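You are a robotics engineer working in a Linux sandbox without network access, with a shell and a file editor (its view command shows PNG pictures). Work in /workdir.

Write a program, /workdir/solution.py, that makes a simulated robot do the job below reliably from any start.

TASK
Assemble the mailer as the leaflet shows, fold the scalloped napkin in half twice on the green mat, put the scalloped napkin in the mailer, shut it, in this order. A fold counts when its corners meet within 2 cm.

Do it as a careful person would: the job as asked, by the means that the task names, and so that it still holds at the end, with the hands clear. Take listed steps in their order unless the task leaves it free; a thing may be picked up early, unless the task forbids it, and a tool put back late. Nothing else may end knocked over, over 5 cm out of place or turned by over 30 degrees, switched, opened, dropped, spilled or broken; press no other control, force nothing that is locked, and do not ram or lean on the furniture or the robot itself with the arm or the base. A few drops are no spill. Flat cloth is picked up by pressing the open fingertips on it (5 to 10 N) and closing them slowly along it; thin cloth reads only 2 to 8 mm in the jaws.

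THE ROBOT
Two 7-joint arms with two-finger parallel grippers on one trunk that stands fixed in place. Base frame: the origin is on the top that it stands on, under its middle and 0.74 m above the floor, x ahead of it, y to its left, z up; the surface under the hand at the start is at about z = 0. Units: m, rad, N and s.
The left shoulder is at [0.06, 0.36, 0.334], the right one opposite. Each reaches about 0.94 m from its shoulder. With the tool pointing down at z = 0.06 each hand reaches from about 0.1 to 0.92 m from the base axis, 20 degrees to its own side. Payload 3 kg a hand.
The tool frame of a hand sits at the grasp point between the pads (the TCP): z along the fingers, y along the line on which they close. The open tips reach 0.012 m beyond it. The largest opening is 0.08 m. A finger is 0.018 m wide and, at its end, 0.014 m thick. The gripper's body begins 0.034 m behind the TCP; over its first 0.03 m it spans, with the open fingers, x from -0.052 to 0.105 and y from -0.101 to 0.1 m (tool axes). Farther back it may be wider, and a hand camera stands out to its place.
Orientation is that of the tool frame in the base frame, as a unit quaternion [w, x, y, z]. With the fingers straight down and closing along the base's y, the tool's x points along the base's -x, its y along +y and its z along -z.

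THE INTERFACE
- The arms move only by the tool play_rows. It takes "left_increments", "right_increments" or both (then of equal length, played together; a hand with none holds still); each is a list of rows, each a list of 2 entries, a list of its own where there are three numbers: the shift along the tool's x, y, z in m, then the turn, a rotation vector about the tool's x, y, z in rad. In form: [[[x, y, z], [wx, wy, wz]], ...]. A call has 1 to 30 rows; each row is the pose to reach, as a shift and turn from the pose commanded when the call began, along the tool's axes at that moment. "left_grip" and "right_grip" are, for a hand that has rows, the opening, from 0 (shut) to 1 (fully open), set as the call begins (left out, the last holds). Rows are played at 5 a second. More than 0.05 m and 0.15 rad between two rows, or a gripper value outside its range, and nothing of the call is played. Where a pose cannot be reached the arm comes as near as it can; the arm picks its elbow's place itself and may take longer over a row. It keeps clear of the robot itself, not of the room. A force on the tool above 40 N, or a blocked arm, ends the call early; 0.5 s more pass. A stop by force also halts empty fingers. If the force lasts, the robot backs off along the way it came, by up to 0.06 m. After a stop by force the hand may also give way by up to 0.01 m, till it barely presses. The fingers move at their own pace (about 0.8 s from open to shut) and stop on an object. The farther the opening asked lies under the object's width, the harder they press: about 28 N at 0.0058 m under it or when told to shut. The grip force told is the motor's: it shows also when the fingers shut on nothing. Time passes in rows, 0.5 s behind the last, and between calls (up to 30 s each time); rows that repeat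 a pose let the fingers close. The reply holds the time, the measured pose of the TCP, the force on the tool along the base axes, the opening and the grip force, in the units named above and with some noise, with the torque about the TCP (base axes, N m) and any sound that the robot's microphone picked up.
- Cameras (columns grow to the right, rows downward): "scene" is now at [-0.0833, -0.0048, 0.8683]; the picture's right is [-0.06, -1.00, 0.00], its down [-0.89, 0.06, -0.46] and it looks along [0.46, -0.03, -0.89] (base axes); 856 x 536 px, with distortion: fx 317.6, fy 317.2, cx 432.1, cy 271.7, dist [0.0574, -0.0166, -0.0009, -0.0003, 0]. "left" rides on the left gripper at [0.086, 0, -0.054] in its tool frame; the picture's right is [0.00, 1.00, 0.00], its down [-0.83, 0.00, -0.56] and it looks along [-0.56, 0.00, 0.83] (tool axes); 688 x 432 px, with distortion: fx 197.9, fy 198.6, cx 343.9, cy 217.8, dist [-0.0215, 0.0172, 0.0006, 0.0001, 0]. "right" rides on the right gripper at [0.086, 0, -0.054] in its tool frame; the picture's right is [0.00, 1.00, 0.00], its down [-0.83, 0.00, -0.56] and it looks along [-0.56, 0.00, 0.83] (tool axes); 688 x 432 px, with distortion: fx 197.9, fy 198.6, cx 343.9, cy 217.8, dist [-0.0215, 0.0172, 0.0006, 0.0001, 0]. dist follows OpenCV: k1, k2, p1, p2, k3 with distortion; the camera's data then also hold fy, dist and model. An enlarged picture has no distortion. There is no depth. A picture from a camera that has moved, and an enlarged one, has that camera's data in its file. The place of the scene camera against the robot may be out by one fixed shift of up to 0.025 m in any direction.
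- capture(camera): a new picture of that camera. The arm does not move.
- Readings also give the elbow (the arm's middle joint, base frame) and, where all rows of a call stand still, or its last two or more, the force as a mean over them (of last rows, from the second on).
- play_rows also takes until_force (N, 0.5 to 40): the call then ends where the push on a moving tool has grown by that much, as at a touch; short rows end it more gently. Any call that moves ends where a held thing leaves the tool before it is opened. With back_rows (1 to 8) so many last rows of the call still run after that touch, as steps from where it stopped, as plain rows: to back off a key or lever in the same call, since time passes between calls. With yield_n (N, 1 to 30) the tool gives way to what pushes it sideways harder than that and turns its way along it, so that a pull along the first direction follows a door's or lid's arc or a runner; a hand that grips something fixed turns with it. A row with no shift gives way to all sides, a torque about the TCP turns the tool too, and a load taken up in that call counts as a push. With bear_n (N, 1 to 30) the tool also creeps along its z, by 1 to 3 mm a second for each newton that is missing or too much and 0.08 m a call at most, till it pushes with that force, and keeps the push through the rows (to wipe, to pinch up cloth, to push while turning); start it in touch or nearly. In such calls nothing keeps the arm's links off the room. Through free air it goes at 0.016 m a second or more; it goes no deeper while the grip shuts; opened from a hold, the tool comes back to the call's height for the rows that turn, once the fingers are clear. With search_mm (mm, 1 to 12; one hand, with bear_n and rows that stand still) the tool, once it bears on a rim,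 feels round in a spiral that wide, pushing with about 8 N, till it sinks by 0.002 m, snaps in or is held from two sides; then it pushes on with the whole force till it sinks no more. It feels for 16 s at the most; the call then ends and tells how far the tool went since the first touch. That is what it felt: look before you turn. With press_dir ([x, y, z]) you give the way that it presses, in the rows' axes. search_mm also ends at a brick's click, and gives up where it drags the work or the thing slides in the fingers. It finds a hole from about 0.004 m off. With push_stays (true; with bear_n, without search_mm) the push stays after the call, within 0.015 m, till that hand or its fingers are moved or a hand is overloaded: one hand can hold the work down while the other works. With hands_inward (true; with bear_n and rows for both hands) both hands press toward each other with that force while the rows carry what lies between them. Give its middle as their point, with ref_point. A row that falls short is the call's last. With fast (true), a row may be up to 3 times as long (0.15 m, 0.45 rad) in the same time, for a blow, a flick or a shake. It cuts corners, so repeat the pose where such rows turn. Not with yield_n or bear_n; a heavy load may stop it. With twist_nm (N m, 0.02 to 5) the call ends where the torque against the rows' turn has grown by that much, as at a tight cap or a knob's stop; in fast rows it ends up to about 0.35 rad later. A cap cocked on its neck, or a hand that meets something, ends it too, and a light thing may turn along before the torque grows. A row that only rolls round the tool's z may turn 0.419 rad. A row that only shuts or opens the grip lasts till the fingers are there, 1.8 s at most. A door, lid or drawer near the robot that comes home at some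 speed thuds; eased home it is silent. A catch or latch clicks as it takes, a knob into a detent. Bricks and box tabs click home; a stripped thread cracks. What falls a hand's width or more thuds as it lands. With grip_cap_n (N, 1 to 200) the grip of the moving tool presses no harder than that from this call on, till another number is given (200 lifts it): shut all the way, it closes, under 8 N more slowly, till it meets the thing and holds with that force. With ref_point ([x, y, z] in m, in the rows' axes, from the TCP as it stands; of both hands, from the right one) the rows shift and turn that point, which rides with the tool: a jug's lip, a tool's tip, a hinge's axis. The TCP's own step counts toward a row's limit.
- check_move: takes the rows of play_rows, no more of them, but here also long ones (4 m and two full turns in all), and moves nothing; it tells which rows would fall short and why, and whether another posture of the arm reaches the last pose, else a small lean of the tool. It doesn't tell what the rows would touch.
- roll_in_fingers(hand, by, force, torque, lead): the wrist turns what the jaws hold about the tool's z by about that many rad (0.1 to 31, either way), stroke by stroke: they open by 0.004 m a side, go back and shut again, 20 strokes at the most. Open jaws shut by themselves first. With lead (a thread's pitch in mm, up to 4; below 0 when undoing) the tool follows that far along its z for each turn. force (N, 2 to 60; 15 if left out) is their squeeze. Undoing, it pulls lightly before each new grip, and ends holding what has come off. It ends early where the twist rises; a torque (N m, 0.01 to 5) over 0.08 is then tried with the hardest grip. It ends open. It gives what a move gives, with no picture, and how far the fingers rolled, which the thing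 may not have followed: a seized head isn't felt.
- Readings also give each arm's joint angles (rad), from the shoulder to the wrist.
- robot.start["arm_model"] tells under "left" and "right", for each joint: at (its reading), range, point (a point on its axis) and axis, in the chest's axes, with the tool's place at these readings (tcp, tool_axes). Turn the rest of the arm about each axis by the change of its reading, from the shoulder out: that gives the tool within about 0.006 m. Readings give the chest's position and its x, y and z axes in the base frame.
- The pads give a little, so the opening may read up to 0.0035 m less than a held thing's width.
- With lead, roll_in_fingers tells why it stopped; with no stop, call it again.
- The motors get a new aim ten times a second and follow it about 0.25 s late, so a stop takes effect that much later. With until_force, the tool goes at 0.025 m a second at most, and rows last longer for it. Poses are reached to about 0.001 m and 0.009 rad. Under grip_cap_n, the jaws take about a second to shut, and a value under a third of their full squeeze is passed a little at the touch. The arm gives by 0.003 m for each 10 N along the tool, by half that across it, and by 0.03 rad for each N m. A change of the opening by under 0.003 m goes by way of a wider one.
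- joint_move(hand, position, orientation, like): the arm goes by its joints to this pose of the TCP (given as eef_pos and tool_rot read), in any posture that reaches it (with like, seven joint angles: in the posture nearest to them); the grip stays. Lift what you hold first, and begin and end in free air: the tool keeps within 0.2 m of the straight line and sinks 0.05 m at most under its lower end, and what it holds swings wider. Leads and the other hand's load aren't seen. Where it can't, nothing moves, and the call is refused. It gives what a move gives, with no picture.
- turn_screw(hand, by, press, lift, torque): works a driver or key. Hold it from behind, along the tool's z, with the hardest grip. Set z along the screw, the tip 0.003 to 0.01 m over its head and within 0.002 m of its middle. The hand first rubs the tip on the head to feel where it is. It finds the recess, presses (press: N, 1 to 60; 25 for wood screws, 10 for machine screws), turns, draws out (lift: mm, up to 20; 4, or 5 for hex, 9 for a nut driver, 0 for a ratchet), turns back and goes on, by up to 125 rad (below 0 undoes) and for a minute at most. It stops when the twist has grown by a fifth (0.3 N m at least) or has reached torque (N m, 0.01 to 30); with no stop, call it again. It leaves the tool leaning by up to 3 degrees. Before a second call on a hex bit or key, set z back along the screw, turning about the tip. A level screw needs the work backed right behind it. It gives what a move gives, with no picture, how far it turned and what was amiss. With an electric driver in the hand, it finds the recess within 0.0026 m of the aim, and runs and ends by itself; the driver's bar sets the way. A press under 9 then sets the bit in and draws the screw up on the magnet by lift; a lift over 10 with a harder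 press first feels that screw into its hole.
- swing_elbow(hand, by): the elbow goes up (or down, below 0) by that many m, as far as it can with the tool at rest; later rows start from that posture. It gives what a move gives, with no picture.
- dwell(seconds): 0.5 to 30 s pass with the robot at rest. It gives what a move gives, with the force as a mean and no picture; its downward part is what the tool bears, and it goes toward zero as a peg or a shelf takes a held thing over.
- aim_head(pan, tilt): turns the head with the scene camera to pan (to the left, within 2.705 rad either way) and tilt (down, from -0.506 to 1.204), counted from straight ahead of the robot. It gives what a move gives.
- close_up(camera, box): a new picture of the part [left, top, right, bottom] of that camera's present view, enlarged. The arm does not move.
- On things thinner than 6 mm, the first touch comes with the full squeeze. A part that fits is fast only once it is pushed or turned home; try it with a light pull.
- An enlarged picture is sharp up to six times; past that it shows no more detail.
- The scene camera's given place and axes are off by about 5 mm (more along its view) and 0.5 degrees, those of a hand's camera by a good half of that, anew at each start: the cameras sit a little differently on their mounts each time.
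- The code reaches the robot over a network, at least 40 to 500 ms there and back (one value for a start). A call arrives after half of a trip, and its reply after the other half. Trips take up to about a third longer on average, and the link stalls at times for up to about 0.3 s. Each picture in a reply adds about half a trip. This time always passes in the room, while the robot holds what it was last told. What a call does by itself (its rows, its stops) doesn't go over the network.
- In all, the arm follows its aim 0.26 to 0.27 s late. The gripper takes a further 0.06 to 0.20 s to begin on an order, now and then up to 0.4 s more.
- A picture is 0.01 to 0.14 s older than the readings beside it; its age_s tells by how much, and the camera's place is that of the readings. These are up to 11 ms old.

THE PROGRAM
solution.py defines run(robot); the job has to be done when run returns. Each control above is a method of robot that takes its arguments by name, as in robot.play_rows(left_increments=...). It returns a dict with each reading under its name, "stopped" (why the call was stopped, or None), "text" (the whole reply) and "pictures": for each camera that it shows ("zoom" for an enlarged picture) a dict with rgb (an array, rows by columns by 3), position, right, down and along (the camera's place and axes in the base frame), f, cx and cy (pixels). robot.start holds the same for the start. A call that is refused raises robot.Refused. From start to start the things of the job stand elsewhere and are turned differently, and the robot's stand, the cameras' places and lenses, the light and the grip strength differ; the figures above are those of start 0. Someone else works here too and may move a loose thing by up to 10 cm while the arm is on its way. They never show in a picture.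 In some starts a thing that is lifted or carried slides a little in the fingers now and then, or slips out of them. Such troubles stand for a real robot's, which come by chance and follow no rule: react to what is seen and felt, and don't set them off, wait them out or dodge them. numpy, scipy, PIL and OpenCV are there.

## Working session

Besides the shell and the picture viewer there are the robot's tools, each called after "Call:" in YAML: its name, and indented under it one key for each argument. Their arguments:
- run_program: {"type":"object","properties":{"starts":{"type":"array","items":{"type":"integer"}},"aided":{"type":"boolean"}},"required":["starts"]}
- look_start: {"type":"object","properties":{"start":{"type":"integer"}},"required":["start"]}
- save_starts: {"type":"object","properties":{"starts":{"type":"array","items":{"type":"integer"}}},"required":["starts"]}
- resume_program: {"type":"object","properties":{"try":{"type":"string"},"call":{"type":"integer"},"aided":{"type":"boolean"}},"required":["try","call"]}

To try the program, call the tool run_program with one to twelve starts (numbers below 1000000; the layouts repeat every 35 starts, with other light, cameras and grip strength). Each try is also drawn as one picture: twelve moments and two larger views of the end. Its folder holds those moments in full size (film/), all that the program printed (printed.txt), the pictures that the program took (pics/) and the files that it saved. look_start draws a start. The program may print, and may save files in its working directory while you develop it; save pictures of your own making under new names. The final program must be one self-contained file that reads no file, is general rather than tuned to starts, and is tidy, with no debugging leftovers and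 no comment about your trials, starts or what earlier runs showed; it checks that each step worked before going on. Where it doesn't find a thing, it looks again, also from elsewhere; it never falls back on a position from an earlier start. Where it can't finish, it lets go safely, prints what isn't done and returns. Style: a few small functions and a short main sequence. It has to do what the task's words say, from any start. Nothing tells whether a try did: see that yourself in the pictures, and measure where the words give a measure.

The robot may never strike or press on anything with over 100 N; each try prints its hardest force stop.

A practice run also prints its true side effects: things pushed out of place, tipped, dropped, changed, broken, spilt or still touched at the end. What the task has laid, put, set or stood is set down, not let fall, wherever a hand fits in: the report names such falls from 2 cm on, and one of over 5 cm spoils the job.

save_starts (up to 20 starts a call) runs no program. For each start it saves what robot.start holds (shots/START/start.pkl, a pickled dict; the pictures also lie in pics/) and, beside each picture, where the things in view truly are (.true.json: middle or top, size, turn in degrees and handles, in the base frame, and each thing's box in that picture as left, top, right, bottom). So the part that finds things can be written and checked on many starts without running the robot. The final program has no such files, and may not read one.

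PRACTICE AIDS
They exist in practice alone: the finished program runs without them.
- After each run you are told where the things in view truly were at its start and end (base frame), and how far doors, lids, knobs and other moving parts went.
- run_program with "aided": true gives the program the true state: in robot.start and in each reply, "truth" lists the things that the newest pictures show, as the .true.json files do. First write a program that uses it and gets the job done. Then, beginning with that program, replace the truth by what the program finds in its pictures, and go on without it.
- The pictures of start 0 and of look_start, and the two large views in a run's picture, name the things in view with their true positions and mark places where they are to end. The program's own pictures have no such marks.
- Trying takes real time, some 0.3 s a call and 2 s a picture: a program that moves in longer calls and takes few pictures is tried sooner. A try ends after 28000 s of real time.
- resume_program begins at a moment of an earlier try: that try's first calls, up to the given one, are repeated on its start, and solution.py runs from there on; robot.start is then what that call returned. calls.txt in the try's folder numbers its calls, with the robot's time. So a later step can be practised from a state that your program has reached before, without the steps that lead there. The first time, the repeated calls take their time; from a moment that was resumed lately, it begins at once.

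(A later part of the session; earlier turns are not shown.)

```bash
cd /workdir; cat src/main.py; cat dev/c2.py; cat dev/aid.py
```

```text
# ---------------------------------------------------------------- the job

ATTEMPTS = 3


def approach(rig, step):
    """Bring the first hand of `step` over its place and look; tells whether the mailer is still where it was."""
    trial = Rehearsal(rig)
    step(trial)
    if trial.holder and trial.holder == rig.holder:
        return True
    if rig.holder:
        let_go(rig)
    hand, balls = swept(rig, step)
    stand_clear(rig, other(hand), balls)
    before, first = rig.box, trial.moments[0][1]
    travel(rig, hand, before @ shift(z=max(0., 0.14 - first[2, 3])) @ first)
    look(rig)
    return np.dot(gap(before, rig.box), (1, 0.15)) < 0.025


def move_box(rig, grip, path):
    def sliding(rig):
        take_front_wall(rig, *grip)
        slide_box(rig, [rig.box @ place for place in relative])
    relative = [np.linalg.inv(rig.box) @ place for place in path]
    if approach(rig, sliding):
        stand_clear(rig, other(grip[0]), np.concatenate([swept(rig, sliding)[1]] + [
            as_balls(card_points(place, rig.folds, 0.06)) for place in path[2::3]]))
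        take_front_wall(rig, *grip)
        slide_box(rig, path)
        look(rig)


def make_room(rig, ways, yaws):
    """Slide the mailer to where one of the `ways` of doing a step has room, and return that way."""
    for _ in range(4):
        way, grip, path = best_place(rig, ways, yaws)
        if not grip or rig.folds['lid'] >= 45:
            break
        move_box(rig, grip, path)
    return way


def place_blank(rig, ways, yaws):
    """The same for the flat blank, which takes both hands."""
    for _ in range(7):
        rig.spare = [0]  # dev
        grip, path = best_carry(rig, ways[0], yaws)
        log('== blank', np.round(np.float64(rig.spare)).tolist(), [(*np.round(p[:2, 3] - (0, rig.mat[1]), 2).tolist(), round(heading(p[:, 0]) % 360)) for p in [rig.box] + path[-1:]], grip and [np.round(g[:2, 3], 2).tolist() for g in grip.values()])  # dev
        if not path:
            break
        try:
            if approach(rig, lambda rig: carry_blank(rig, grip, [])):
                carry_blank(rig, grip, path)
        except Failed as trouble:
            print('moving the blank: %s' % trouble)
            back_off(rig)
        look(rig)
    return ways[0]


def achieve(rig, what, done, step, yaws, *variants):
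    """Do `step` until `done` is seen to hold."""
    ways = [lambda rig, variant=variant: step(rig, *variant) for variant in variants]
    tries = 0
    while not done(rig.folds):
        tries += 1
        if tries > ATTEMPTS:
            raise Failed(what)
        try:
            place = make_room if rig.folds['front'] > 30 else place_blank
            way = place(rig, ways, range(yaws[0], yaws[1] + 1, 10))
            if approach(rig, way):
                way(rig)
            else:
                tries -= 0.7
        except Failed as trouble:
            print('%s: %s' % (what, trouble))
            back_off(rig)
        look(rig)


def back_off(rig):
    """Open the hands where they are and lift them."""
    end_hold(rig)
    rig.move({hand: [shift(z=0.003) @ rig.aim[hand]] for hand in HANDS}, grip=dict.fromkeys(HANDS, 0.04), rest=4)
    rig.move({hand: [shift(z=max(0., 0.14 - rig.aim[hand][2, 3])) @ rig.aim[hand]] for hand in HANDS}, speed=0.08)


def assemble(rig):
    achieve(rig, 'raise the front wall', lambda f: f['front'] > 35, raise_front_wall, (180, 220), ())
    achieve(rig, 'raise the back wall', lambda f: f['back'] > 16, raise_back_wall, (180, 240), ())
    achieve(rig, 'stand the back wall up', lambda f: f['back'] > 66, crease_back_wall, (150, 230),
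            *[('right', side, lean) for side in (1, -1) for lean in (1, 18)])
    for hand, side, yaws in (('right', 1, (220, 290)), ('left', -1, (270, 320))):
        achieve(rig, 'fold the ears in', lambda f: min(f['front ear', side], f['back ear', side]) >= SQUARE,
                fold_ears, yaws, (hand, side))
    for hand, side in (('left', -1), ('right', 1)):
        achieve(rig, 'close the side walls', lambda f: side in rig.clicked and f['outer', side] > 75,
                close_side, (240, 310), (hand, side))
    for side, yaws in ((1, (270, 310)), (-1, (120, 170))):
        achieve(rig, 'fold the wings', lambda f: f['wing', side] > 30, fold_wing, yaws,
                ('right', side, 45), ('right', side, 38))
    achieve(rig, 'fold the tuck', lambda f: f['tuck'] > 45, fold_tuck, (120, 300),
            *[('right', side, 15, 180) for side in (1, -1)])


def shut_lid(rig, pitch, lean):
    if not 45 <= rig.folds['lid'] <= 74:
        lower_lid(rig, pitch, lean)
        look(rig)
    if rig.folds['lid'] >= 45:
        tuck_in(rig, 'left', 1)


def rest(rig, hands=HANDS):
    """Hands away from the mat and the mailer."""
    for hand in hands:
        across = (-0.5, -0.3, -0.1, 0.1) if hand == 'left' else (-0.1, 0.1)
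        over_mat = [(*rig.mat + (x, y), z, 0.12) for x in (-0.1, 0, 0.1) for y in across for z in (0, 0.2)]
        stand_clear(rig, hand, np.concatenate([as_balls(card_points(rig.box, rig.folds)), over_mat]))


def survey(rig):
    """Find the mat and the blank, and learn the cameras' errors by looking at the blank from several sides."""
    pan, tilt = rig.now['head pan, tilt']
    for turn in (0.25, -0.25, None):
        first = View(rig, 'scene', rig.overview)
        middle, cover = densest(first, first.card > 0.5, 0.3)
        if see_table(rig, first) and cover > 0.15:
            break
        if turn is None:
            raise Failed('the mat and the mailer are not to be seen')
        rig.call('aim_head', pan=pan + turn, tilt=tilt)
        rig.overview = rig.call('capture', camera='scene')['pictures']['scene']
    rig.box = search_place([first], flat(*middle, 0), rig.folds, 0.15, 180)
    rig.go('left', shift(-0.04, 0, 0.05) @ rig.aim['left'])
    for hand, sides in (('right', ((260, 240, 280), (110, 130, 90))), ('left', ((200, 180, 220), (50, 70, 30)))):
        target = apply(rig.box, (0, 0.03, 0))
        stand_clear(rig, other(hand), np.array([(*target[:2], z, 0.2) for z in (0.1, 0.3, 0.5)]))
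        for facings in sides:
            go_to_view(rig, hand, target, facings)
            if not rig.skew.any():
                align_scene(rig, first, take_view(rig, hand))
            look(rig, elsewhere=False)
            see_table(rig, first)


def fold_napkin(rig):
    """Fold the napkin till it is seen to lie in four."""
    hand, side = HANDS[int(rig.mat[1] < 0.2)], None
    for _ in range(8):
        rest(rig, [other(hand)])
        napkin = look_at_napkin(rig, hand)
        side = side or napkin.size.mean()
        folds = np.round(np.log2(side / napkin.size))
        if napkin.spread[:2 - int(folds[1] > 0)].max() > 0.03 or (abs(napkin.size - side / 2 ** folds) > 0.04).any():
            raise Failed('the corners of the napkin do not meet')
        if folds[1]:
            return
        try:
            (fold_over if folds[0] else fold_by_ridge)(rig, hand, napkin)
        except Failed as trouble:
            print('folding the napkin: %s' % trouble)
            back_off(rig)
    raise Failed('the napkin would not be folded')


def pack(rig):
    """Take the folded napkin into the mailer."""
    rest(rig, ['left'])
    for _ in range(5):
        napkin = look_at_napkin(rig, 'right')
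        if napkin.spread.max() > 0.035:
            break
        try:
            lay_in_box(rig, pick_napkin(rig, napkin))
        except Failed as trouble:
            print('packing the napkin: %s' % trouble)
            back_off(rig)
            continue
        rig.packed = napkin_inside(rig)
        if rig.packed:
            return look(rig)
    raise Failed('the napkin could not be put in the mailer')


def clear_mat(rig):
    """Slide the mailer away from the mat, to where the napkin can be laid in it."""
    rig.keep_off = 0.11
    make_room(rig, [lay_in_box], range(230, 301, 10))
    rig.keep_off = 0.
    let_go(rig)


def shut(rig):
    achieve(rig, 'shut the lid', lambda f: f['lid'] > 84, shut_lid, (260, 290), (62, 45), (68, 45), (66, 52))
    rest(rig)
    look(rig, ['lid', 'tuck'], elsewhere=False)
    if rig.folds['lid'] < 84 or rig.folds['tuck'] < 65:
        raise Failed('the lid is not tucked in')
@guarded
def run(r):
    survey(r); assemble(r); print(); r.step='clear'; clear_mat(r); fold_napkin(r); pack(r); corners(r,'packed'); shut(r)
    if not MOCK: print(r.changes(),'%.0fs'%r.now['clock'])


# ---------------------------------------------------------------- dev aids
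import pickle,sys,time
np.set_printoptions(precision=3,suppress=True,linewidth=200)
MOCK=None
NAME={'front':'front wall','back':'back wall','lid':'lid','tuck':'tuck flap'}
for _s,_n in((1,'right'),(-1,'left')):
    for _k,_v in(('front ear','front ear'),('back ear','back ear'),('outer','outer wall'),('top','wall top'),('inner','inner wall'),('wing','lid wing')): NAME[_k,_s]=_n+' '+_v
def short(k): return k[0].upper() if isinstance(k,str) else 'rl'[k[1]<0]+k[0][0]
def log(*a): print(*a) if MOCK else open('log.txt','a').write(' '.join(map(str,a))+'\n')
def caller():
    f=sys._getframe(2)
    while f.f_code.co_name in('send','move','go','set_grip','press','call','grasp','swing_to','travel','jog','_c'): f=f.f_back
    return '%s:%d'%(f.f_code.co_name,f.f_lineno-f.f_code.co_firstlineno)
class Dev(Rig):
    spare=[0]; errs=False
    def __init__(s,robot):
        s.T={}; s.n=0; s.looks=0; s.shown={}; s.stops=[]; s.note(robot.start); Rig.__init__(s,robot); s.cams=dict(robot.start.get('pictures') or {})
        s.shots=[]
    def note(s,r):
        for t in r.get('truth') or []: s.T[t['name']]=dict(t,n=s.n)
    def call(s,name,**k):
        s.n+=1; r=Rig.call(s,name,**k); s.note(r); s.cams.update(r.get('pictures') or {})
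        if MOCK: return r
        extra=[l for l in r.get('text','').split('\n') if l and not l.startswith(('clock','left_','right_','chest','head','stops so far','picture','left joints','right joints'))]
        if r.get('stopped'): s.stops.append('#%d %s'%(s.n,caller()))
        if name not in('capture','close_up'):
            b=[s.arms[h].balls(posture(s,h)) for h in HANDS]; g=apart(b[0][:,8:],b[1][:,:19])[0]; g=min(g,apart(b[0][:,8:19],b[1][:,19:])[0])
            if g<.025: extra.insert(0,'gap%.0f'%(1000*g))
            if s.errs:
              for h in HANDS:
                rows=k.get(h+'_increments'); want=apply(s.aim[h],rows[-1][0]) if rows else vec(*k['position']) if k.get('hand')==h else None
                if want is not None: extra.insert(0,'e'+h[0]+str(np.round(1000*(s.pose(h)[:3,3]-want),1).tolist()).replace(' ',''))
            log('#%d %.0fs'%(s.n,s.now['clock']),caller(),s.changes(),*['%s%s w%.1f'%(h[0].upper(),str(np.round(s.force(h)).astype(int).tolist()).replace(' ',''),1000*s.width(h)) for h in HANDS if np.linalg.norm(s.force(h))>1.5 or h+'_grip' in k],' | '.join(extra)[:150])
        return r
    def changes(s):
        m=s.T.get('mailer'); out=''
        if m:
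            cur={'M':(*np.round(np.array(m['centre'])*1000).astype(int).tolist(),int(m['yaw'])%360,m.get('tilt'))}
            cur.update({short(k):int(round(s.T['mailer '+v]['now'])) for k,v in NAME.items() if 'mailer '+v in s.T})
            for k,v in cur.items():
                if (s.shown.get(k)!=v if k=='M' else abs(s.shown.get(k,0)-v)>1): out+=' %s=%s'%(k,str(v).replace(' ','')); s.shown[k]=v
        return out
    def force(s,hand):
        f=sys._getframe(1)
        if MOCK and f.f_code.co_name=='squeeze': return (3 if hand=='left' else -3)*f.f_locals['place'][:3,:3]@f.f_locals['outward']
        return Rig.force(s,hand)
    def snap(s,c='scene'): return s.call('capture',camera=c)['pictures'][c]
    def zoom(s,points,c='scene'):
        cam=s.cams.get(c) or s.snap(c)
        P=np.array(points)-cam['position']; z=P@cam['along']; x,y=P@cam['right']/z,P@cam['down']/z; g=1+.05*(x*x+y*y); u=np.c_[cam['cx']+cam['f']*x*g,cam['cy']+cam['f']*y*g]
        H,W=cam['rgb'].shape[:2]
        return s.call('close_up',camera=c,box=[int(x) for x in np.clip(np.r_[u.min(0)-22,u.max(0)+22],0,(W,H,W,H))])['pictures']['zoom']
    def true_state(s,since=-1):
        folds={k:s.T['mailer '+v]['now'] for k,v in NAME.items() if s.T.get('mailer '+v,{'n':-2})['n']>=since}
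        m=s.T['mailer']; box=flat(*m['centre'][:2],m['yaw']); P=panel_poses(np.eye(4),{**s.folds,**folds}); A=[(0,0)]; B=[m['centre'][:2]]
        for k in folds:
            t=s.T['mailer '+NAME[k]]; par,cr,way,_=PANELS[k]
            if t['n']>=m['n'] and (par=='base' or k in(('top',1),('top',-1),('inner',1),('inner',-1),'lid','tuck') and abs(t['pivot'][2]-.002)<.0011): A.append(cr); B.append(t['pivot'][:2])
        A,B=np.array(A,float),np.array(B); a,b=A-A.mean(0),B-B.mean(0)
        if len(A)>2:
            yaw=m['yaw']+np.clip(wrap(np.degrees(np.arctan2((a[:,0]*b[:,1]-a[:,1]*b[:,0]).sum(),(a*b).sum()))-m['yaw']),-.5,.5); box=flat(*m['centre'][:2],yaw)
        return box,folds
    def setup(s):
        if 'green mat' not in s.T or 'mailer leaflet' not in s.T or 'mailer' not in s.T: s.snap()
        s.mat=vec(*s.T['green mat']['top'][:2]); l=s.T.get('mailer leaflet',{'centre':[s.mat[0]+.265,s.mat[1]-.02]})['centre']; s.leaflet=(l[0]-.097,l[1]-.215)
        s.box,f=s.true_state(); s.folds.update(f)
        if MOCK:
            def extra(m,w,h,b):
                P=as_balls(card_points(s.box,s.folds,.06))
                if len(P) and not w.startswith(('slide_box','crease_back','raise_back')): m.log(w,h[0]+' card',apart(b[:13],P)+.01)
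            MOCK.extra=extra
RESCUE=True; LONG=False
_take_view=take_view
def take_view(rig,camera,points=None):
    if MOCK: return
    v=_take_view(rig,camera,points); p=dict(rig.cams['zoom' if points is not None else camera]); p['rgb']=cv2.imencode('.jpg',p['rgb'],[1,96])[1]
    rig.shots.append((camera,p,{k:x for k,x in rig.now.items() if k not in('pictures','truth')})); return v
_sight=sight
def sight(rig,views,creases):
    rig.last=s=_sight(rig,views,creases); return s
_look=look
def look(rig,creases=(),elsewhere=True):
    if isinstance(rig,Rehearsal): return
    if MOCK: MOCK.t+=1.8; return
    n=rig.n+1; rig.shots=[]; rig.looks+=1; t=time.process_time()
    before=dict(guess=(rig.box,dict(rig.folds)),seen=dict(rig.seen),skew=rig.skew.copy(),sure=rig.sure,clicked=set(rig.clicked),holder=rig.holder,mat=rig.mat,step=rig.step,where=sys._getframe(1).f_code.co_name,n=n,arm={k:rig.robot.start[k] for k in START0})
    try: _look(rig,creases,elsewhere); err=None
    except Failed as e: err=e
    box,folds=rig.true_state(n); pickle.dump(dict(before,shots=rig.shots,truth=(box,folds),T=rig.T),open('look%03d.pkl'%rig.looks,'wb'))
    e=np.linalg.inv(box)@rig.box; s=rig.last; far=np.hypot(*e[:2,3])
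    bad={short(k):(round(v),round(rig.folds[k])) for k,v in folds.items() if abs(rig.folds[k]-v)>(9 if k[0] not in('top','inner') else 30)}
    log('   look %d pics %d err %.1f,%.1f,%.1f share %.2f doubt %.1f moved %.0f cpu %.1f'%(rig.looks,len(rig.shots),*1000*e[:2,3],heading(e[:,0]),s.share,1000*s.doubt,1000*gap(before['guess'][0],box)[0],time.process_time()-t),str(bad or '').replace(' ','').replace("'",''),err or '',rig.changes())
    if RESCUE and rig.looks>4 and (err or far>.008 or any(abs(a-b)>20 for a,b in bad.values())):
        print('RESCUE%d'%rig.looks,end=' '); rig.box=box; rig.folds.update(folds); rig.seen=dict(rig.folds)
    elif err: raise err
def corners(rig,tag):
    if MOCK: return
    if rig.T['scalloped napkin']['n']<rig.n-1: rig.snap()
    C=np.array(rig.T['scalloped napkin']['own_corners'])
    print('#%d'%rig.n,tag,str(np.round((C-[*rig.mat,0])*1000).astype(int).tolist()).replace(' ',''),'span %.0f'%(1000*np.linalg.norm(C[:,None]-C,axis=2).max()))
    return C
_look_at_napkin=look_at_napkin
def look_at_napkin(rig,hand):
    if MOCK:
        travel(rig,hand,tool((*rig.mat,.2),180)); rig.nl=k=getattr(rig,'nl',-1)+1; n=Napkin.__new__(Napkin); n.size=vec(*[(.245,.245),(.122,.245),(.125,.13)][min(k,2)]); n.spread=np.zeros(2); n.confirm=lambda v:0
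        n.frame=flat(*rig.mat+((.118,-.123),(.098,-.12),(.1,-.135))[min(k,2)],0); n.middle=flat(*rig.mat,0); n.points=np.array([(-x,y) for x in np.arange(0,n.size[0],.005) for y in(0,n.size[1])]); return n
    rig.shots=[]
    try: n=_look_at_napkin(rig,hand)
    finally: pickle.dump(dict(shots=rig.shots,T=rig.T,skew=rig.skew,mat=rig.mat,middle=rig.mat,arm={k:rig.robot.start[k] for k in START0}),open('nap%03d.pkl'%rig.n,'wb'))
    C=np.array(rig.T['scalloped napkin']['own_corners'])[:,:2]; L=1000*(C-n.frame[:2,3])@n.frame[:2,:2]; f=lambda v:str(np.round(v).astype(int).tolist()).replace(' ','')
    print('#%d size%s spread%s yaw%.0f'%(rig.n,f(1000*n.size),f(1000*n.spread),heading(n.frame[:,0])),f(L) if LONG or np.ptp(L,axis=0).max()<100 else '','span %.0f'%np.linalg.norm(L[:,None]-L,axis=2).max(),end=' '); return n
_napkin_inside=napkin_inside
def napkin_inside(rig):
    if MOCK: return True
    rig.shots=[]; ok=_napkin_inside(rig); pickle.dump(dict(shots=rig.shots,T=rig.T,skew=rig.skew,mat=rig.mat,box=rig.box,arm={k:rig.robot.start[k] for k in START0}),open('nap%03d.pkl'%rig.n,'wb')); return ok
_smooth=smooth
def smooth(rig,hand,spot):
    if not MOCK: rig.snap(hand); corners(rig,'R')
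    _smooth(rig,hand,spot)
_gather=gather
def gather(rig,hand,*a):
    k=len(rig.stops); w=_gather(rig,hand,*a)
    if MOCK: rig.now[hand+'_gripper_width']=MOCK.w[hand]=.003; return .003
    print('%s%sw%.1f'%(hand[0],'!'*(len(rig.stops)-k),1000*w),end=' '); return w
_survey=survey
def survey(rig):
    if MOCK:
        rig.setup(); rig.go('left',shift(-.04,0,.05)@rig.aim['left']); t=apply(rig.box,(0,.03,0))
        for hand,sides in(('right',((260,240,280),(110,130,90))),('left',((200,180,220),(50,70,30)))):
            stand_clear(rig,other(hand),np.array([(*t[:2],z,.2) for z in(.1,.3,.5)]))
            for facings in sides: go_to_view(rig,hand,t,facings)
        return
    _survey(rig); m=rig.T['green mat']['top']; l=rig.T['mailer leaflet']['centre']
    print('mat err',1000*(rig.mat-m[:2]),'leaflet',1000*(vec(*rig.leaflet)-(l[0]-.097,l[1]-.215)),'skew',1000*rig.skew[0,:3],'%.0fs'%rig.now['clock'])
_travel=travel
def travel(rig,hand,goal,grip=None):
    rig.spare=1; _travel(rig,hand,goal,grip)
    if not isinstance(rig,Rehearsal) and rig.spare<0.012: (print if MOCK else log)('     route spare %s %.3f'%(hand,rig.spare),sys._getframe(1).f_code.co_name,goal[:3,3])
_best_place=best_place
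def best_place(rig,ways,yaws):
    way,grip,path=_best_place(rig,ways,yaws); (print if MOCK else log)('==',rig.step,way.__defaults__[0],np.array(rig.spare),grip,[(*np.round(t[:2,3]-[0,rig.mat[1]],2).tolist(),round(heading(t[:,0])%360)) for t in path[-1:]]); return way,grip,path
_achieve=achieve
def achieve(rig,what,done,step,yaws,*variants):
    rig.step=step.__name__; tries=[]
    def counted(r,*a):
        if not isinstance(r,Rehearsal): tries.append(r.n); log('-- %s%s at call %d'%(rig.step,a,r.n))
        return step(r,*a)
    try: _achieve(rig,what,done,counted,yaws,*variants)
    finally:
        if not MOCK: print(rig.step[:12]+str(tries).replace(' ',''),end=' ')
    rig.step='pack'
def guarded(f):
    def g(robot):
        r=Dev(robot); r.step=''
        try: f(r)
        except Failed as e: print('\nFAILED',e)
        print('stops',*r.stops)
    return g
START0=('arm_model','chest position')
```

```bash
cd /workdir; cat src/napkin.py; cat src/core.py
```

```text
# ---------------------------------------------------------------- handling the napkin

CLOTH = 0.004         # height of its top on the mat
LAYER = 0.0004        # and what each further layer adds
INSET = 0.05          # how far from its far edge the halved napkin is taken
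QUARTER = 0.122       # its side when it lies in four


def drop_elbow(rig, hand):
    """Near the shoulder the forearm stands steep, and then the fingers chatter on the table."""
    if np.hypot(*(rig.aim[hand][:2, 3] - rig.arms[hand].points[0, :2])) < 0.48 and rig.now[hand + '_elbow'][2] > 0.54:
        rig.call('swing_elbow', hand=hand, by=-0.12)


def touch(rig, hand, spot, newtons):
    """Come down on `spot` in small steps till the hand pushes with about that force; returns its aim then."""
    rig.go(hand, shift(z=0.003) @ spot, speed=0.05, rest=2)
    rig.settle(hand)
    free, low = rig.force(hand)[2], shift(z=0.0005) @ spot
    for _ in range(7):
        if not rig.jog(hand, low, 3):
            return shift(z=-0.001) @ spot
        push = rig.force(hand)[2] - free
        if push > 0.8 * newtons:
            break
        low = shift(z=-np.clip(0.0003 * (newtons - push), 0.0005, 0.0012)) @ low
    return low


def gather(rig, hand, spot, opening, newtons, slide=0):
    """Press the open fingers on the cloth and close them along it; returns how thick it is in the jaws.

    With `slide` the hand moves along its y as they close, so that one finger stays where it is.
    """
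    rig.go(hand, shift(z=0.008) @ spot, grip=opening, speed=0.05)
    low, along = touch(rig, hand, spot, newtons), slide * opening / 2 * spot[:3, 1]
    for part in np.linspace(0, 1, int(opening / 0.006) + 1)[1:]:
        left = (1 - part) * opening
        rig.jog(hand, shift(*part * along + 0.0008 * (left < 0.012) * UP) @ low, 2, max(0.001, left))
    rig.go(hand, *[shift(*along + z * UP) @ spot for z in (0.002, 0.005)], speed=0.03, rest=2, grip=0)
    return rig.width(hand)


def pinch(rig, hand, spot, opening):
    drop_elbow(rig, hand)
    for attempt in range(8):
        if 0.0005 < gather(rig, hand, spot, opening + 0.004 * (attempt // 2), 4) < 0.012:
            return
    raise Failed('the napkin could not be pinched')


def scoop(rig, hand, napkin, edge, layers, reach, enough):
    """Hold the cloth down about `reach` inside its left edge, and push all layers up against that finger with
    the other one. Returns how far inside the edge it was held down."""
    for tilt in (1.1, 1.6, 2.1):
        opening = reach + 0.005
        spot = edge @ tool((0, -reach, CLOTH + (layers - 1) * LAYER), 180, tilt, 90, (0, -opening / 2, 0))
        travel(rig, hand, shift(z=0.02) @ spot, opening)
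        drop_elbow(rig, hand)
        napkin.confirm(take_view(rig, hand))
        if enough[0] < gather(rig, hand, spot, opening, 6, -1) < enough[1]:
            return reach
        rig.go(hand, edge @ tool((0, 0.014 - reach, 0.008), 180), grip=0.036, rest=3)
        rig.go(hand, shift(z=0.03) @ rig.aim[hand])
        reach += 0.003
    raise Failed('the fingers did not get all layers of the napkin')


def smooth(rig, hand, spot):
    """Hold the cloth down with the finger on the tool's +y side and stroke it flat with the other one."""
    rig.go(hand, shift(z=0.035) @ spot, grip=0, rest=2)
    low = touch(rig, hand, spot, 4)
    for opening in np.linspace(0.01, 0.08, 8):
        rig.jog(hand, low @ shift(y=-opening / 2), 2, opening)
    rig.go(hand, shift(z=0.04) @ rig.aim[hand], speed=0.05)


def fold_by_ridge(rig, first, napkin, opening=0.024, length=0.105):
    """Lift the open napkin by its middle line, so that the halves hang together, and lay it down."""
    def both(middle, path, **options):
        rig.move({hand: [middle @ shift(x, 0, z) @ grip for x, z in path] for hand, grip in grips.items()}, **options)
    grips = {hand: tool((0, 0.085 * side, CLOTH), 90 * side, nod=15, point=(HALF, 0, 0))
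             for hand, side in (('right', -1), ('left', 1))}
    for hand in (first, other(first)):
        travel(rig, hand, shift(z=0.02) @ napkin.middle @ grips[hand], opening)
    napkin.confirm(take_view(rig, first))
    for hand, grip in grips.items():
        pinch(rig, hand, napkin.middle @ grip, opening)
    both(napkin.middle, [(0, 0.03), (0.3 * length, 0.8 * length)], speed=0.1)
    goal = flat(*rig.mat + (0, 0.012), 0)
    both(goal, [(length + 0.01, length + 0.03)], speed=0.1, rest=4)
    both(goal, [((length + 0.01) * (1 - sin(t)), (length - 0.003) * cos(t) + 0.003) for t in range(0, 91, 15)],
         speed=0.06, rest=1)
    both(goal, [(-0.007, 0.006)], grip=dict.fromkeys(HANDS, 0.014), rest=3)
    both(goal, [(-0.019, 0.006), (-0.026, 0.012), (-0.026, 0.055)], speed=0.04)     # tips the ridge over, outward


def fold_over(rig, hand, napkin):
    """Take the left end of the halved napkin over to the right one, and stroke its corners flat."""
    edge = napkin.edge(1, INSET)
    span = gap(edge, napkin.edge(-1, INSET))[0]
    reach = scoop(rig, hand, napkin, edge, 2, 0.046, (0.00205, 0.005))
    end = span - reach - 0.002

    def at(along, z, lean):
        return edge @ tool((0.004 * (along - reach) / (end - reach), -along, z + THICK * sin(lean)), 180, lean, 270)
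    rig.go(hand, *[at(reach + t * (end - reach), CLOTH * (1 + t) + z, lean) for t, z, lean in (
        (0, .009, 0), (.03, .028, 0), (.16, .055, 4), (.5, .07, 14), (.8, .053, 24), (.95, .025, 30), (1, .002, 30))],
        speed=0.08, rest=1)
    rig.go(hand, at(end + 0.008, 0.012, 20), at(end + 0.016, 0.012, 5), grip=0.04, rest=3, speed=0.03, rate=0.4)
    rig.go(hand, shift(z=0.035) @ rig.aim[hand], speed=0.06)
    smooth(rig, hand, edge @ tool((INSET - 0.016, 0.045 - span, CLOTH + 3 * LAYER), 180, 1.2, 90))


def pick_napkin(rig, napkin):
    """Lift the folded napkin by all its layers; returns the length that hangs from the fingers."""
    edge = napkin.edge(1, 0.06)
    reach = scoop(rig, 'right', napkin, edge, 4, 0.044, (0.0023, 0.014))
    length = QUARTER - reach
    rig.go('right', *[edge @ tool((0, -reach - on * length, z), 180)
                      for on, z in ((0, 0.022), (0.3, 0.85 * length), (1, length + 0.07))], speed=0.1, rest=2)
    return length


def lay_in_box(rig, length=0.078):
    """Draw the hanging napkin in over the side wall, so that its corners trail and do not curl under."""
    def at(x, z):
        return rig.box @ tool((x, -0.008, z), 270, nod=4)
    end = 0.054 - length
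    travel(rig, 'right', at(0.14, length + 0.09))
    look(rig, elsewhere=False)
    travel(rig, 'right', at(0.14, length + 0.06))
    if rig.width('right') < 0.001:
        raise Failed('the napkin has slipped out of the fingers')
    rig.go('right', at(0.14, length + 0.025), at(0.075, length + 0.018), at(0.045, 0.07), at(0.02, 0.04),
           at(end + 0.018, 0.023), at(end, 0.018), speed=0.06, rest=1)
    rig.go('right', at(end - 0.01, 0.02), grip=0.02, rest=3)
    rig.go('right', at(end - 0.01, 0.07), speed=0.06)
    rig.go('right', rig.box @ tool((0, -0.03, 0.13), 270, nod=4))
import re

import cv2
import numpy as np
from scipy.linalg import block_diag
from scipy.ndimage import grey_erosion
from scipy.spatial.transform import Rotation

HANDS = ('left', 'right')
UP, ACROSS = np.array([0., 0., 1.]), np.array([1., 0., 0.])
TIP = 0.0124          # finger ends beyond the TCP
HALF = 0.0085         # half the width of a finger
THICK = 0.0133        # thickness of a finger end
CARD = 0.003
GIVE = np.array([0.00015, 0.00015, 0.0003])     # how far an arm yields to a newton


class Failed(Exception):
    """A step that could not be completed."""


# ---------------------------------------------------------------- geometry

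def vec(*values):
    return np.array(values, float)


def sin(degrees):
    return np.sin(np.radians(degrees))


def cos(degrees):
    return np.cos(np.radians(degrees))


def wrap(degrees):
    return (degrees + 180) % 360 - 180


def heading(v):
    return np.degrees(np.arctan2(v[1], v[0]))


def shift(x=0., y=0., z=0.):
    pose = np.eye(4)
    pose[:3, 3] = x, y, z
    return pose


def spin(axis, degrees, about=(0, 0, 0)):
    pose = np.eye(4)
    pose[:3, :3] = Rotation.from_rotvec(np.radians(degrees) * vec(*axis)).as_matrix()
    pose[:3, 3] = about - pose[:3, :3] @ about
    return pose


def flat(x, y, yaw):
    return shift(x, y) @ spin(UP, yaw)


def apply(pose, points):
    return np.asarray(points, float) @ pose[:3, :3].T + pose[:3, 3]


def tool(at, facing, lean=0., toward=0., point=(0, 0, 0), nod=0.):
    """Pose of a hand that has `point` (tool axes, from between the finger ends) at `at`.

    `facing` is the direction of its camera side; the wrist leans by `nod` that way and by `lean` to `toward`.
    """
    turn = spin((-sin(toward), cos(toward), 0), lean) @ spin(UP, facing) @ spin((0, 1, 0), nod)
    return shift(*at) @ turn @ np.diag([1., -1, -1, 1]) @ shift(-point[0], -point[1], -point[2] - TIP)


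def mirror(pose, side):
    """The same hand pose for the other side of the y axis, when `side` is -1."""
    return np.diag([side, 1, 1, 1.]) @ pose @ np.diag([1, side, 1, 1.])


def between(a, b, t):
    pose = np.eye(4)
    turn = Rotation.from_matrix(a[:3, :3].T @ b[:3, :3]).as_rotvec()
    pose[:3, :3] = a[:3, :3] @ Rotation.from_rotvec(turn * t).as_matrix()
    pose[:3, 3] = a[:3, 3] + t * (b[:3, 3] - a[:3, 3])
    return pose


def gap(a, b):
    turn = Rotation.from_matrix(a[:3, :3].T @ b[:3, :3]).magnitude()
    return np.linalg.norm(a[:3, 3] - b[:3, 3]), turn


# ---------------------------------------------------------------- moving the arms

class Rig:
    """The robot, with the pose that each hand was last told to take."""

    def __init__(self, robot):
        self.robot = robot
        self.now = robot.start
        self.aim = {hand: self.pose(hand) for hand in HANDS}
        self.arms = {hand: Arm(robot.start, hand) for hand in HANDS}
        self.overview, self.skew, self.sure = robot.start['pictures']['scene'], np.zeros((3, 6)), camera_doubt()
        self.box, self.folds, self.seen = None, dict.fromkeys(PANELS, 0.), dict.fromkeys(PANELS, 0.)
        self.holder, self.clicks, self.clicked, self.packed, self.keep_off = None, 0, set(), False, 0.

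    def call(self, control, **arguments):
        try:
            reply = getattr(self.robot, control)(**arguments)
        except self.robot.Refused as refusal:
            raise Failed('%s was refused: %s' % (control, refusal))
        if 'left_eef_pos' in reply:
            self.now = reply
        self.clicks += any(line.startswith('heard') and 'click' in line for line in reply['text'].splitlines())
        return reply

    def pose(self, hand):
        w, x, y, z = self.now[hand + '_tool_rot']
        pose = shift(*self.now[hand + '_eef_pos'])
        pose[:3, :3] = Rotation.from_quat([x, y, z, w]).as_matrix()
        return pose

    def force(self, hand):
        return vec(*self.now[hand + '_ft_force'])

    def width(self, hand):
        return self.now[hand + '_gripper_width']

    def rows(self, paths, speed=0.24, rate=0.74):
        """The lists of poses in `paths`, filled in to five a second."""
        paths = {hand: [self.aim[hand]] + list(path) for hand, path in paths.items()}
        rows = {hand: [] for hand in paths}
        for i in range(max(map(len, paths.values())) - 1):
            legs = {hand: (path[min(i, len(path) - 1)], path[min(i + 1, len(path) - 1)])
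                    for hand, path in paths.items()}
            seconds = max(max(far / speed, turn / rate) for far, turn in (gap(*leg) for leg in legs.values()))
            count = max(1, int(np.ceil(5 * seconds - 0.01)))
            for hand, leg in legs.items():
                rows[hand] += [between(*leg, k / count) for k in range(1, count + 1)]
        return rows

    def send(self, rows, grip, options):
        """One call of up to 30 rows; returns how many were played, or None if it was stopped."""
        arguments = dict(options)
        for hand, poses in rows.items():
            steps = [np.linalg.inv(self.aim[hand]) @ pose for pose in poses[:30]]
            arguments[hand + '_increments'] = [
                [step[:3, 3].tolist(), Rotation.from_matrix(step[:3, :3]).as_rotvec().tolist()] for step in steps]
            if hand in grip:
                arguments[hand + '_grip'] = float(np.clip(grip[hand] / 0.08, 0, 1))
        reply = self.call('play_rows', **arguments)
        if reply['stopped']:
            self.aim = {hand: self.pose(hand) for hand in HANDS}
            return None
        short = dict(re.findall(r'(left|right) hand out of reach\D*(\d+)', reply['text']))
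        played = min([len(steps), *map(int, short.values())])
        for hand, poses in rows.items():
            self.aim[hand] = self.pose(hand) if 'bear_n' in options else poses[played - 1]
            if hand in short:
                self.settle(hand)
        return played

    def move(self, paths, speed=0.2, rate=0.7, rest=0, grip=None, folding=(), **options):
        """Lead the hands through their lists of poses together, going on after a short row or a passing jolt.

        `grip` maps hands to openings, `folding` creases to the angles that the move leaves them at.
        """
        self.folds.update(folding)
        rows = {hand: poses + poses[-1:] * rest for hand, poses in self.rows(paths, speed, rate).items()}
        jolted = False
        for _ in range(max(map(len, rows.values())) // 30 + 6):
            count, before = max(map(len, rows.values())), dict(self.aim)
            if not count:
                break
            played = self.send(rows, grip or {}, options)
            if played is None:
                if jolted:
                    raise Failed('a move was stopped: %s' % self.now['stopped'])
                played, jolted = int(np.argmin([sum(np.dot(gap(self.aim[hand], rows[hand][i]), (1, 0.1))
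                                                    for hand in rows) for i in range(min(count, 30))])), True
                back = {hand: [rows[hand][played] if hand in rows else before[hand]] for hand in HANDS}
                if self.send(self.rows(back, 0.03, 0.3), {}, {}) is None:
                    raise Failed('a move was stopped: %s' % self.now['stopped'])
            else:
                grip = None
            rows = self.rows({hand: poses[played:] for hand, poses in rows.items()})

    def jog(self, hand, pose, rows, grip=None):
        """A small step in contact; tells whether it ran to its end."""
        return self.send(self.rows({hand: [pose] * rows}), {} if grip is None else {hand: grip}, {}) is not None

    def settle(self, hand):
        """Take the aim of a hand at rest from its readings, which clears what has crept in."""
        self.aim[hand] = shift(*-GIVE * self.force(hand)) @ self.pose(hand)

    def swing_to(self, hand, goal):
        """Go by the joints to the posture `goal`, or lead the hand along that way if the robot sees none."""
        poses = self.arms[hand].forward(np.linspace(self.now[hand + '_joint angles'], goal, 8)[1:])[0]
        turn = np.roll(Rotation.from_matrix(poses[-1, :3, :3]).as_quat(), 1)
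        try:
            reply = self.call('joint_move', hand=hand, position=poses[-1, :3, 3].tolist(), orientation=turn.tolist(),
                              like=goal.tolist())
        except Failed:
            return self.go(hand, *poses, speed=0.15, rate=0.6)
        self.aim[hand] = self.pose(hand)
        if reply['stopped']:
            raise Failed('a move was stopped: %s' % reply['stopped'])

    def go(self, hand, *poses, grip=None, **options):
        self.move({hand: poses}, grip=None if grip is None else {hand: grip}, **options)

    def set_grip(self, hand, opening, rest=4):
        self.go(hand, self.aim[hand], grip=opening, rest=rest)

    def grasp(self, hand, what):
        self.set_grip(hand, 0)
        if not 0.001 < self.width(hand) < 0.008:
            raise Failed('the %s hand did not get hold of %s' % (hand, what))

    def press(self, hand, touching, newtons):
        """From just above, come down to the pose `touching` and keep a push there."""
        self.go(hand, shift(z=0.004) @ touching, speed=0.08)
        self.go(hand, shift(z=-0.0005 * newtons) @ touching, speed=0.01, rest=1)
```

```bash
cd /workdir; grep -n "^def \|^class " src/see.py src/plan.py src/card.py; sed -n '/^class Napkin/,$p' src/see.py
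```

```text
src/see.py:8:def camera_doubt():
src/see.py:13:def nudge(twist):
src/see.py:19:class View:
src/see.py:72:def take_view(rig, camera, points=None):
src/see.py:93:def panel_map():
src/see.py:101:def rim_points():
src/see.py:115:def carried_by(crease):
src/see.py:126:def cast(eye, rays, poses, names=NAMES):
src/see.py:139:def visible_rim(view, poses, names):
src/see.py:165:def edge_offsets(view, pixels, normal, step, against):
src/see.py:183:def find_edges(view, poses, reach, names=NAMES):
src/see.py:196:def locked(rig, crease):
src/see.py:203:class Sighting:
src/see.py:246:def search_place(views, box, folds, far, turn):
src/see.py:262:def search_crease(views, box, folds, crease, within):
src/see.py:281:def refold(rig, views, seen, creases):
src/see.py:295:def sight(rig, views, creases):
src/see.py:308:def take_views(rig):
src/see.py:320:def look(rig, creases=(), elsewhere=True):
src/see.py:356:def from_above(view, images, middle, half, z, step):
src/see.py:364:def densest(view, image, side):
src/see.py:371:def see_table(rig, view):
src/see.py:384:def align_scene(rig, scene, close):
src/see.py:391:def patch(mask, worth, mend=1):
src/see.py:399:class Napkin:
src/see.py:438:def look_at_napkin(rig, hand):
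src/see.py:448:def napkin_inside(rig):
src/plan.py:12:class Arm:
src/plan.py:91:def facing_of(poses):
src/plan.py:98:def as_balls(points):
src/plan.py:102:def seen_from(places, balls):
src/plan.py:106:def apart(a, b):
src/plan.py:113:def room_gap(rig, balls):
src/plan.py:120:def arm_gap(rig, hand, q):
src/plan.py:130:def posture(rig, hand):
src/plan.py:134:def other(hand):
src/plan.py:138:def raised(arm, q, pose, heights=(0.07, 0.12, 0.18, 0.25, 0.32)):
src/plan.py:147:def best_route(rig, hand, goal):
src/plan.py:181:def travel(rig, hand, goal, grip=None):
src/plan.py:196:class Rehearsal(Rig):
src/plan.py:234:def card_gap(rig, places, folds):
src/plan.py:244:def arms_gap(left, right):
src/plan.py:250:def step_gap(rig, step, places):
src/plan.py:270:def card_clearance(rig, paths, folds):
src/plan.py:276:def slide_gap(rig, grip, paths):
src/plan.py:291:def bowed_path(start, end, bow):
src/plan.py:295:def best_place(rig, ways, yaws):
src/plan.py:329:def finger_gap(rig, hand, poses):
src/plan.py:341:def carry_gaps(rig, places):
src/plan.py:360:def best_carry(rig, step, yaws):
src/plan.py:396:def swept(rig, step):
src/plan.py:413:def stand_clear(rig, hand, balls):
src/plan.py:427:def go_to_view(rig, hand, target, facings):
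src/card.py:11:def both_halves(half):
src/card.py:15:def card_panels():
src/card.py:46:def panel_poses(box, folds):
src/card.py:54:def card_points(box, folds, above=-1.):
class Napkin:
    """The napkin as it lies near `middle`; its frame is at its far right corner, with y along its far edge."""

    def __init__(self, view, middle):
        cells, pink, wood, free = from_above(view, (view.pink, view.wood, view.free), middle, 0.26, CLOTH, 0.001)
        on_mat = abs(cells - middle).max(2) < MAT - 0.006
        white = (abs(pink) < 0.2) & (wood < 0.5) & (free > 0.5) & (cells[..., 0] < middle[0] + MAT)
        hem = (pink > 0.2) & (on_mat | (cv2.dilate(pink, np.ones((5, 5))) > 0.65))
        cloth = cv2.erode(np.uint8(patch(white | hem, on_mat, 5)), np.ones((GLOW, GLOW))) > 0
        self.whole = cloth.sum() > 5000 and free[cv2.dilate(np.uint8(cloth), np.ones((13, 13))) > 0].min() > 0.5
        if not self.whole:
            return
        self.near, (self.inside, around) = middle, (
            change(np.uint8(cloth), np.ones((27, 27))) > 0 for change in (cv2.erode, cv2.dilate))
        self.outside = (abs(cells - middle).max(2) < MAT - 0.02) & ~around
        points, face = cells[cloth], cells[patch(white & cloth, on_mat)]
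        yaw = (cv2.minAreaRect(np.float32(1000 * points))[2] + 45) % 90 - 45
        diagonals = np.array([(cos(yaw + by), sin(yaw + by)) for by in (-45, 45)]).T
        corners, top = points[np.argmax(points @ diagonals, 0)], face[np.argmax(face @ diagonals, 0)]
        self.frame = flat(*corners[0], heading(corners[1] - corners[0]) - 90)
        self.points = (points - corners[0]) @ self.frame[:2, :2]
        self.size, self.spread = np.ptp(self.points, axis=0), np.linalg.norm(corners - top, axis=1) - HEM
        x, y = (self.points - self.points.mean(0))[abs(self.points[:, 0] / self.size[0] + 0.5) < 0.4].T
        self.middle = flat(*points.mean(0), heading(self.frame[:, 0]) + np.degrees(np.polyfit(x, y, 1)[0]) / 2)

    def edge(self, side, inset):
        """A frame on its left (`side` 1) or right edge, `inset` from the far one."""
        across = side * self.points[abs(self.points[:, 0] + inset) < 0.01, 1]
        return self.frame @ shift(-inset, side * across.max())

    def confirm(self, view):
        """Make sure that it still lies as it was seen."""
        pink, free = from_above(view, (view.pink, view.free), self.near, 0.26, CLOTH, 0.001)[1:]
        wrong = (free > 0.5) & np.where(pink < -0.2, self.inside, self.outside)
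        print('c%d' % wrong.sum(), end=' ')  # dev
        if wrong.sum() > 600:
            raise Failed('the napkin has been moved')


def look_at_napkin(rig, hand):
    """Hold a hand's camera over the mat and find the napkin; from farther up if it is not all in view."""
    for x, y, height in ((0, 0, 0.2), (0.02, 0, 0.28), (-0.04, -0.06, 0.3)):
        travel(rig, hand, tool((*rig.mat + (x, y), height), 180))
        napkin = Napkin(take_view(rig, hand), rig.mat)
        if napkin.whole:
            return napkin
    raise Failed('the napkin is not to be seen')


def napkin_inside(rig):
    """Whether the right hand, held over the open mailer, sees the white of the napkin on its floor."""
    view = take_view(rig, 'right')
    pixels = view.project(apply(rig.box, np.mgrid[-0.07:0.07:29j, -0.06:0.06:25j, 0.006:0.006:1j].T[0]))[0]
    free, white = (view.sample(image, pixels) for image in (view.free, view.free & (abs(view.pink) < 0.2)))
    print('white %.2f of %.2f' % (white.sum() / (free.sum() + 1), free.mean()), end=' ')  # dev
    return white.sum() > 0.3 * free.sum()
```

```bash
cd /workdir; cat src/card.py | sed -n 1,66p; for s in 109 116 108 125; do echo == $s; grep -n "tuck_in\|lower_lid:2[0-9]\|press:\|let_up" runs/072_start$s/log.txt | tail -22 | cut -c1-130 | grep -v "travel"; done
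```

```text
# ---------------------------------------------------------------- the mailer
# Mailer frame: origin on the table under the middle of the base, x to its right, y to its lid.

WALL_Y = 0.0865       # front and back creases
WALL = 0.0475         # height of the front wall
LID_REACH = 0.2575    # from the back crease to the edge of the tuck


def both_halves(half):
    return half + [(-x, y) for x, y in half[::-1]]


def card_panels():
    """Panel name: parent, a point of its crease, the way it runs from there, flat outline."""
    panels = {
        'base': (None, (0, 0), (1, 0), both_halves([(.098, -.0865), (.098, .0865)])),
        'front': ('base', (0, -.0865), (0, -1), both_halves([(.095, -.0865), (.095, -.134), (.0105, -.134),
                                                            (.0074, -.1266), (.001, -.1235)])[::-1]),
        'back': ('base', (0, .0865), (0, 1), both_halves([(.095, .0865), (.095, .1346)])),
        'lid': ('back', (0, .1346), (0, 1), both_halves([(.087, .1346), (.087, .3043)])),
        'tuck': ('lid', (0, .3043), (0, 1), both_halves([(.082, .3043), (.082, .322), (.079, .333),
                                                        (.071, .341), (.06, .344)]))}
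    ear = [(.095, .0885), (.173, .0895), (.177, .094), (.177, .116), (.152, .128), (.095, .132)]
    sided = {
        'front ear': ('front', .095, [(x, -y) for x, y in ear]),
        'back ear': ('back', .095, ear),
        'outer': ('base', .098, [(.098, -.0865), (.1463, -.0865), (.1463, .0865), (.098, .0865)]),
        'top': ('outer', .1463, [(.1463, -.083), (.153, -.083), (.153, .083), (.1463, .083)]),
        'inner': ('top', .153, [(.153, -.083), (.1985, -.0805), (.1985, -.062), (.2015, -.06), (.2015, -.032),
                                (.1985, -.03), (.1985, .03), (.2015, .032), (.2015, .06), (.1985, .062),
                                (.1985, .0805), (.153, .083)]),
        'wing': ('lid', .087, [(.087, .135), (.096, .139), (.1085, .157), (.1197, .185), (.1255, .208),
                               (.1255, .283), (.087, .296)])}
    for side in (1, -1):
        for name, (parent, crease, outline) in sided.items():
            panels[name, side] = (parent if parent in panels else (parent, side), (side * crease, 0), (side, 0),
                                  [(side * x, y) for x, y in outline])
    return panels


PANELS = card_panels()


def panel_poses(box, folds):
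    """Where each panel has been taken from its flat place, with the creases at the angles `folds`."""
    poses = {None: box}
    for name, (parent, crease, way, _) in PANELS.items():
        poses[name] = poses[parent] @ spin((way[1], -way[0], 0), folds.get(name, 0), (*crease, CARD / 2))
    return poses


def card_points(box, folds, above=-1.):
    """Points spread over the card, leaving out those lower than `above`."""
    points = []
    for name, pose in panel_poses(box, folds).items():
        if name:
            rim = np.array(PANELS[name][3])
            rim = np.concatenate([np.linspace(a, b, int(np.linalg.norm(b - a) / 0.03) + 1, endpoint=False)
                                  for a, b in zip(rim, np.roll(rim, -1, 0))])
            spread = np.concatenate([rim, (rim[::2] + rim.mean(0)) / 2, [rim.mean(0)]])
            points.append(apply(pose, np.c_[spread, np.full(len(spread), CARD / 2)]))
    points = np.concatenate(points)
    points = points[points[:, 2] > above]
    return points[np.unique(np.round(points / 0.012), axis=0, return_index=True)[1]]
== 109
50:#63 96s let_up:1  M=(390,-311,2,220,0) R[2,-2,1] w79.9 
51:#64 97s let_up:2  
119:#140 230s let_up:1  M=(428,-194,2,169,0) 
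120:#141 231s let_up:2  L[-1,0,-1] w79.8 
519:#574 929s tuck_in:9  R[-1,1,1] w40.1 
520:#575 932s tuck_in:9  B=92 
521:#576 933s tuck_in:9  R[1,0,1] w40.1 
522:#577 934s tuck_in:10  
523:#578 936s tuck_in:12  L[1,0,0] w40.1 
524:#579 938s tuck_in:12  gap19
525:#580 939s tuck_in:12  L[0,0,0] w40.1 gap20
526:#581 942s tuck_in:13  L=67 
527:#582 944s tuck_in:15  M=(348,-188,2,280,0) L=71 T=74 L[-7,0,2] w41.1 R[5,0,0] w40.1 
528:#583 947s tuck_in:16  L=83 T=65 L[-7,-2,4] w41.2 R[7,1,0] w40.1 
529:#584 949s tuck_in:22  M=(345,-188,2,280,0) T=55 
530:#585 951s tuck_in:23  L=85 T=49 L[-1,-1,2] w40.1 
531:#586 952s tuck_in:24  T=38 L[-2,1,6] w39.9 
532:#587 953s tuck_in:24  L=87 T=17 L[-2,4,14] w39.8 
533:#588 958s tuck_in:25  T=10 L[-2,3,11] w39.8 
534:#589 959s let_up:1  T=23 
535:#590 960s let_up:2  T=29 
536:#591 961s tuck_in:27  
== 116
64:#78 112s let_up:2  
133:#155 248s let_up:1  
134:#156 249s let_up:2  
526:#580 938s tuck_in:9  R[0,0,0] w40.1 
527:#581 941s tuck_in:9  B=91 
528:#582 942s tuck_in:9  R[0,1,0] w40.1 
529:#583 943s tuck_in:10  
530:#584 945s tuck_in:12  L[0,1,0] w39.8 
531:#585 948s tuck_in:12  
532:#586 950s tuck_in:12  gap19
533:#587 951s tuck_in:12  L[0,0,0] w39.8 gap20
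534:#588 953s tuck_in:13  L=69 T=56 
535:#589 955s tuck_in:15  M=(349,-188,2,280,0) L=73 T=72 L[-7,-1,2] w40.8 R[6,0,-1] w40.1 
536:#590 958s tuck_in:16  M=(350,-188,2,280,0) L=84 T=61 L[-6,-1,3] w40.5 R[7,2,0] w40.1 
537:#591 960s tuck_in:22  M=(347,-189,2,280,0) T=56 
538:#592 962s tuck_in:23  L=86 T=48 L[0,0,3] w39.9 
539:#593 962s tuck_in:24  T=38 L[-3,0,6] w39.7 
540:#594 964s tuck_in:24  L=88 T=13 L[-3,2,12] w39.7 R[1,0,1] w40.1 
541:#595 969s tuck_in:25  T=6 L[-3,0,11] w39.7 
542:#596 970s let_up:1  M=(347,-188,2,280,0) T=20 
543:#597 970s let_up:2  T=25 
544:#598 972s tuck_in:27  
== 108
53:#66 107s let_up:1  M=(481,-260,2,180,0) R[1,0,1] w80.2 
54:#67 108s let_up:2  M=(480,-260,2,180,0) 
125:#145 240s let_up:1  
126:#146 241s let_up:2  
492:#543 897s tuck_in:9  R[1,0,0] w40.1 
493:#544 900s tuck_in:9  B=92 
494:#545 901s tuck_in:9  R[0,0,0] w40.1 
495:#546 902s tuck_in:10  
496:#547 904s tuck_in:12  L[0,1,0] w40.2 
497:#548 906s tuck_in:12  L[0,0,2] w40.2 gap21
498:#549 906s tuck_in:12  L[0,0,0] w40.2 gap21
499:#550 909s tuck_in:13  M=(372,-140,2,280,0) L=66 T=58 
500:#551 911s tuck_in:15  M=(378,-140,2,279,0) L=68 T=93 L[-6,0,1] w40.5 R[4,0,0] w40.1 
501:#552 914s tuck_in:16  M=(378,-139,2,279,0) L=79 rw=88 lw=88 L[-5,-1,2] w40.5 R[5,1,1] w39.9 
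502:#553 916s tuck_in:22  M=(371,-140,2,278,0) L[0,0,-2] w39.9 
503:#554 918s tuck_in:23  M=(372,-141,2,279,0) L=85 L[-1,-1,2] w39.8 
504:#555 919s tuck_in:24  M=(373,-141,2,279,0) L=87 T=91 L[0,1,3] w39.8 
505:#556 920s tuck_in:24  L=90 L[-1,0,3] w39.8 
506:#557 925s tuck_in:25  L[0,-1,2] w40.0 
507:#558 926s let_up:1  
508:#559 927s let_up:2  
509:#560 928s tuck_in:27  
== 125
162:#190 327s let_up:1  L[0,0,2] w79.5 
163:#191 328s let_up:2  
555:#622 1123s tuck_in:9  R[0,1,0] w40.0 
556:#623 1126s tuck_in:9  B=92 
557:#624 1128s tuck_in:9  R[0,0,0] w40.0 
558:#625 1129s tuck_in:10  
559:#626 1131s tuck_in:12  L[0,0,0] w39.9 
560:#627 1134s tuck_in:12  gap19
561:#628 1135s tuck_in:12  L[0,0,-1] w39.9 gap20
562:#629 1138s tuck_in:13  M=(373,-289,2,279,0) L=67 T=58 
563:#630 1140s tuck_in:15  M=(379,-288,2,279,0) L=69 T=80 L[-5,-1,2] w40.3 R[3,1,1] w40.0 
564:#631 1142s tuck_in:16  M=(380,-287,2,279,0) L=75 T=85 L[-4,6,19] w41.8 R[6,1,-1] w40.0 
565:#632 1145s tuck_in:15  M=(380,-288,2,279,0) L=68 T=90 L[-7,-1,3] w40.5 R[6,0,0] w40.0 
566:#633 1148s tuck_in:16  M=(380,-287,2,278,0) L=79 T=93 L[-6,-3,2] w40.5 R[5,2,1] w40.0 
567:#634 1150s tuck_in:22  M=(376,-287,2,278,0) 
568:#635 1152s tuck_in:23  L=85 L[0,-1,3] w39.9 
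569:#636 1153s tuck_in:24  L=87 T=91 L[-1,-1,2] w39.9 
570:#637 1155s tuck_in:24  M=(376,-286,2,278,0) L=89 L[1,0,3] w40.1 
571:#638 1160s tuck_in:25  M=(375,-286,2,278,0) L[1,1,2] w40.1 
572:#639 1161s let_up:1  
573:#640 1162s let_up:2  
574:#641 1163s tuck_in:27  
```

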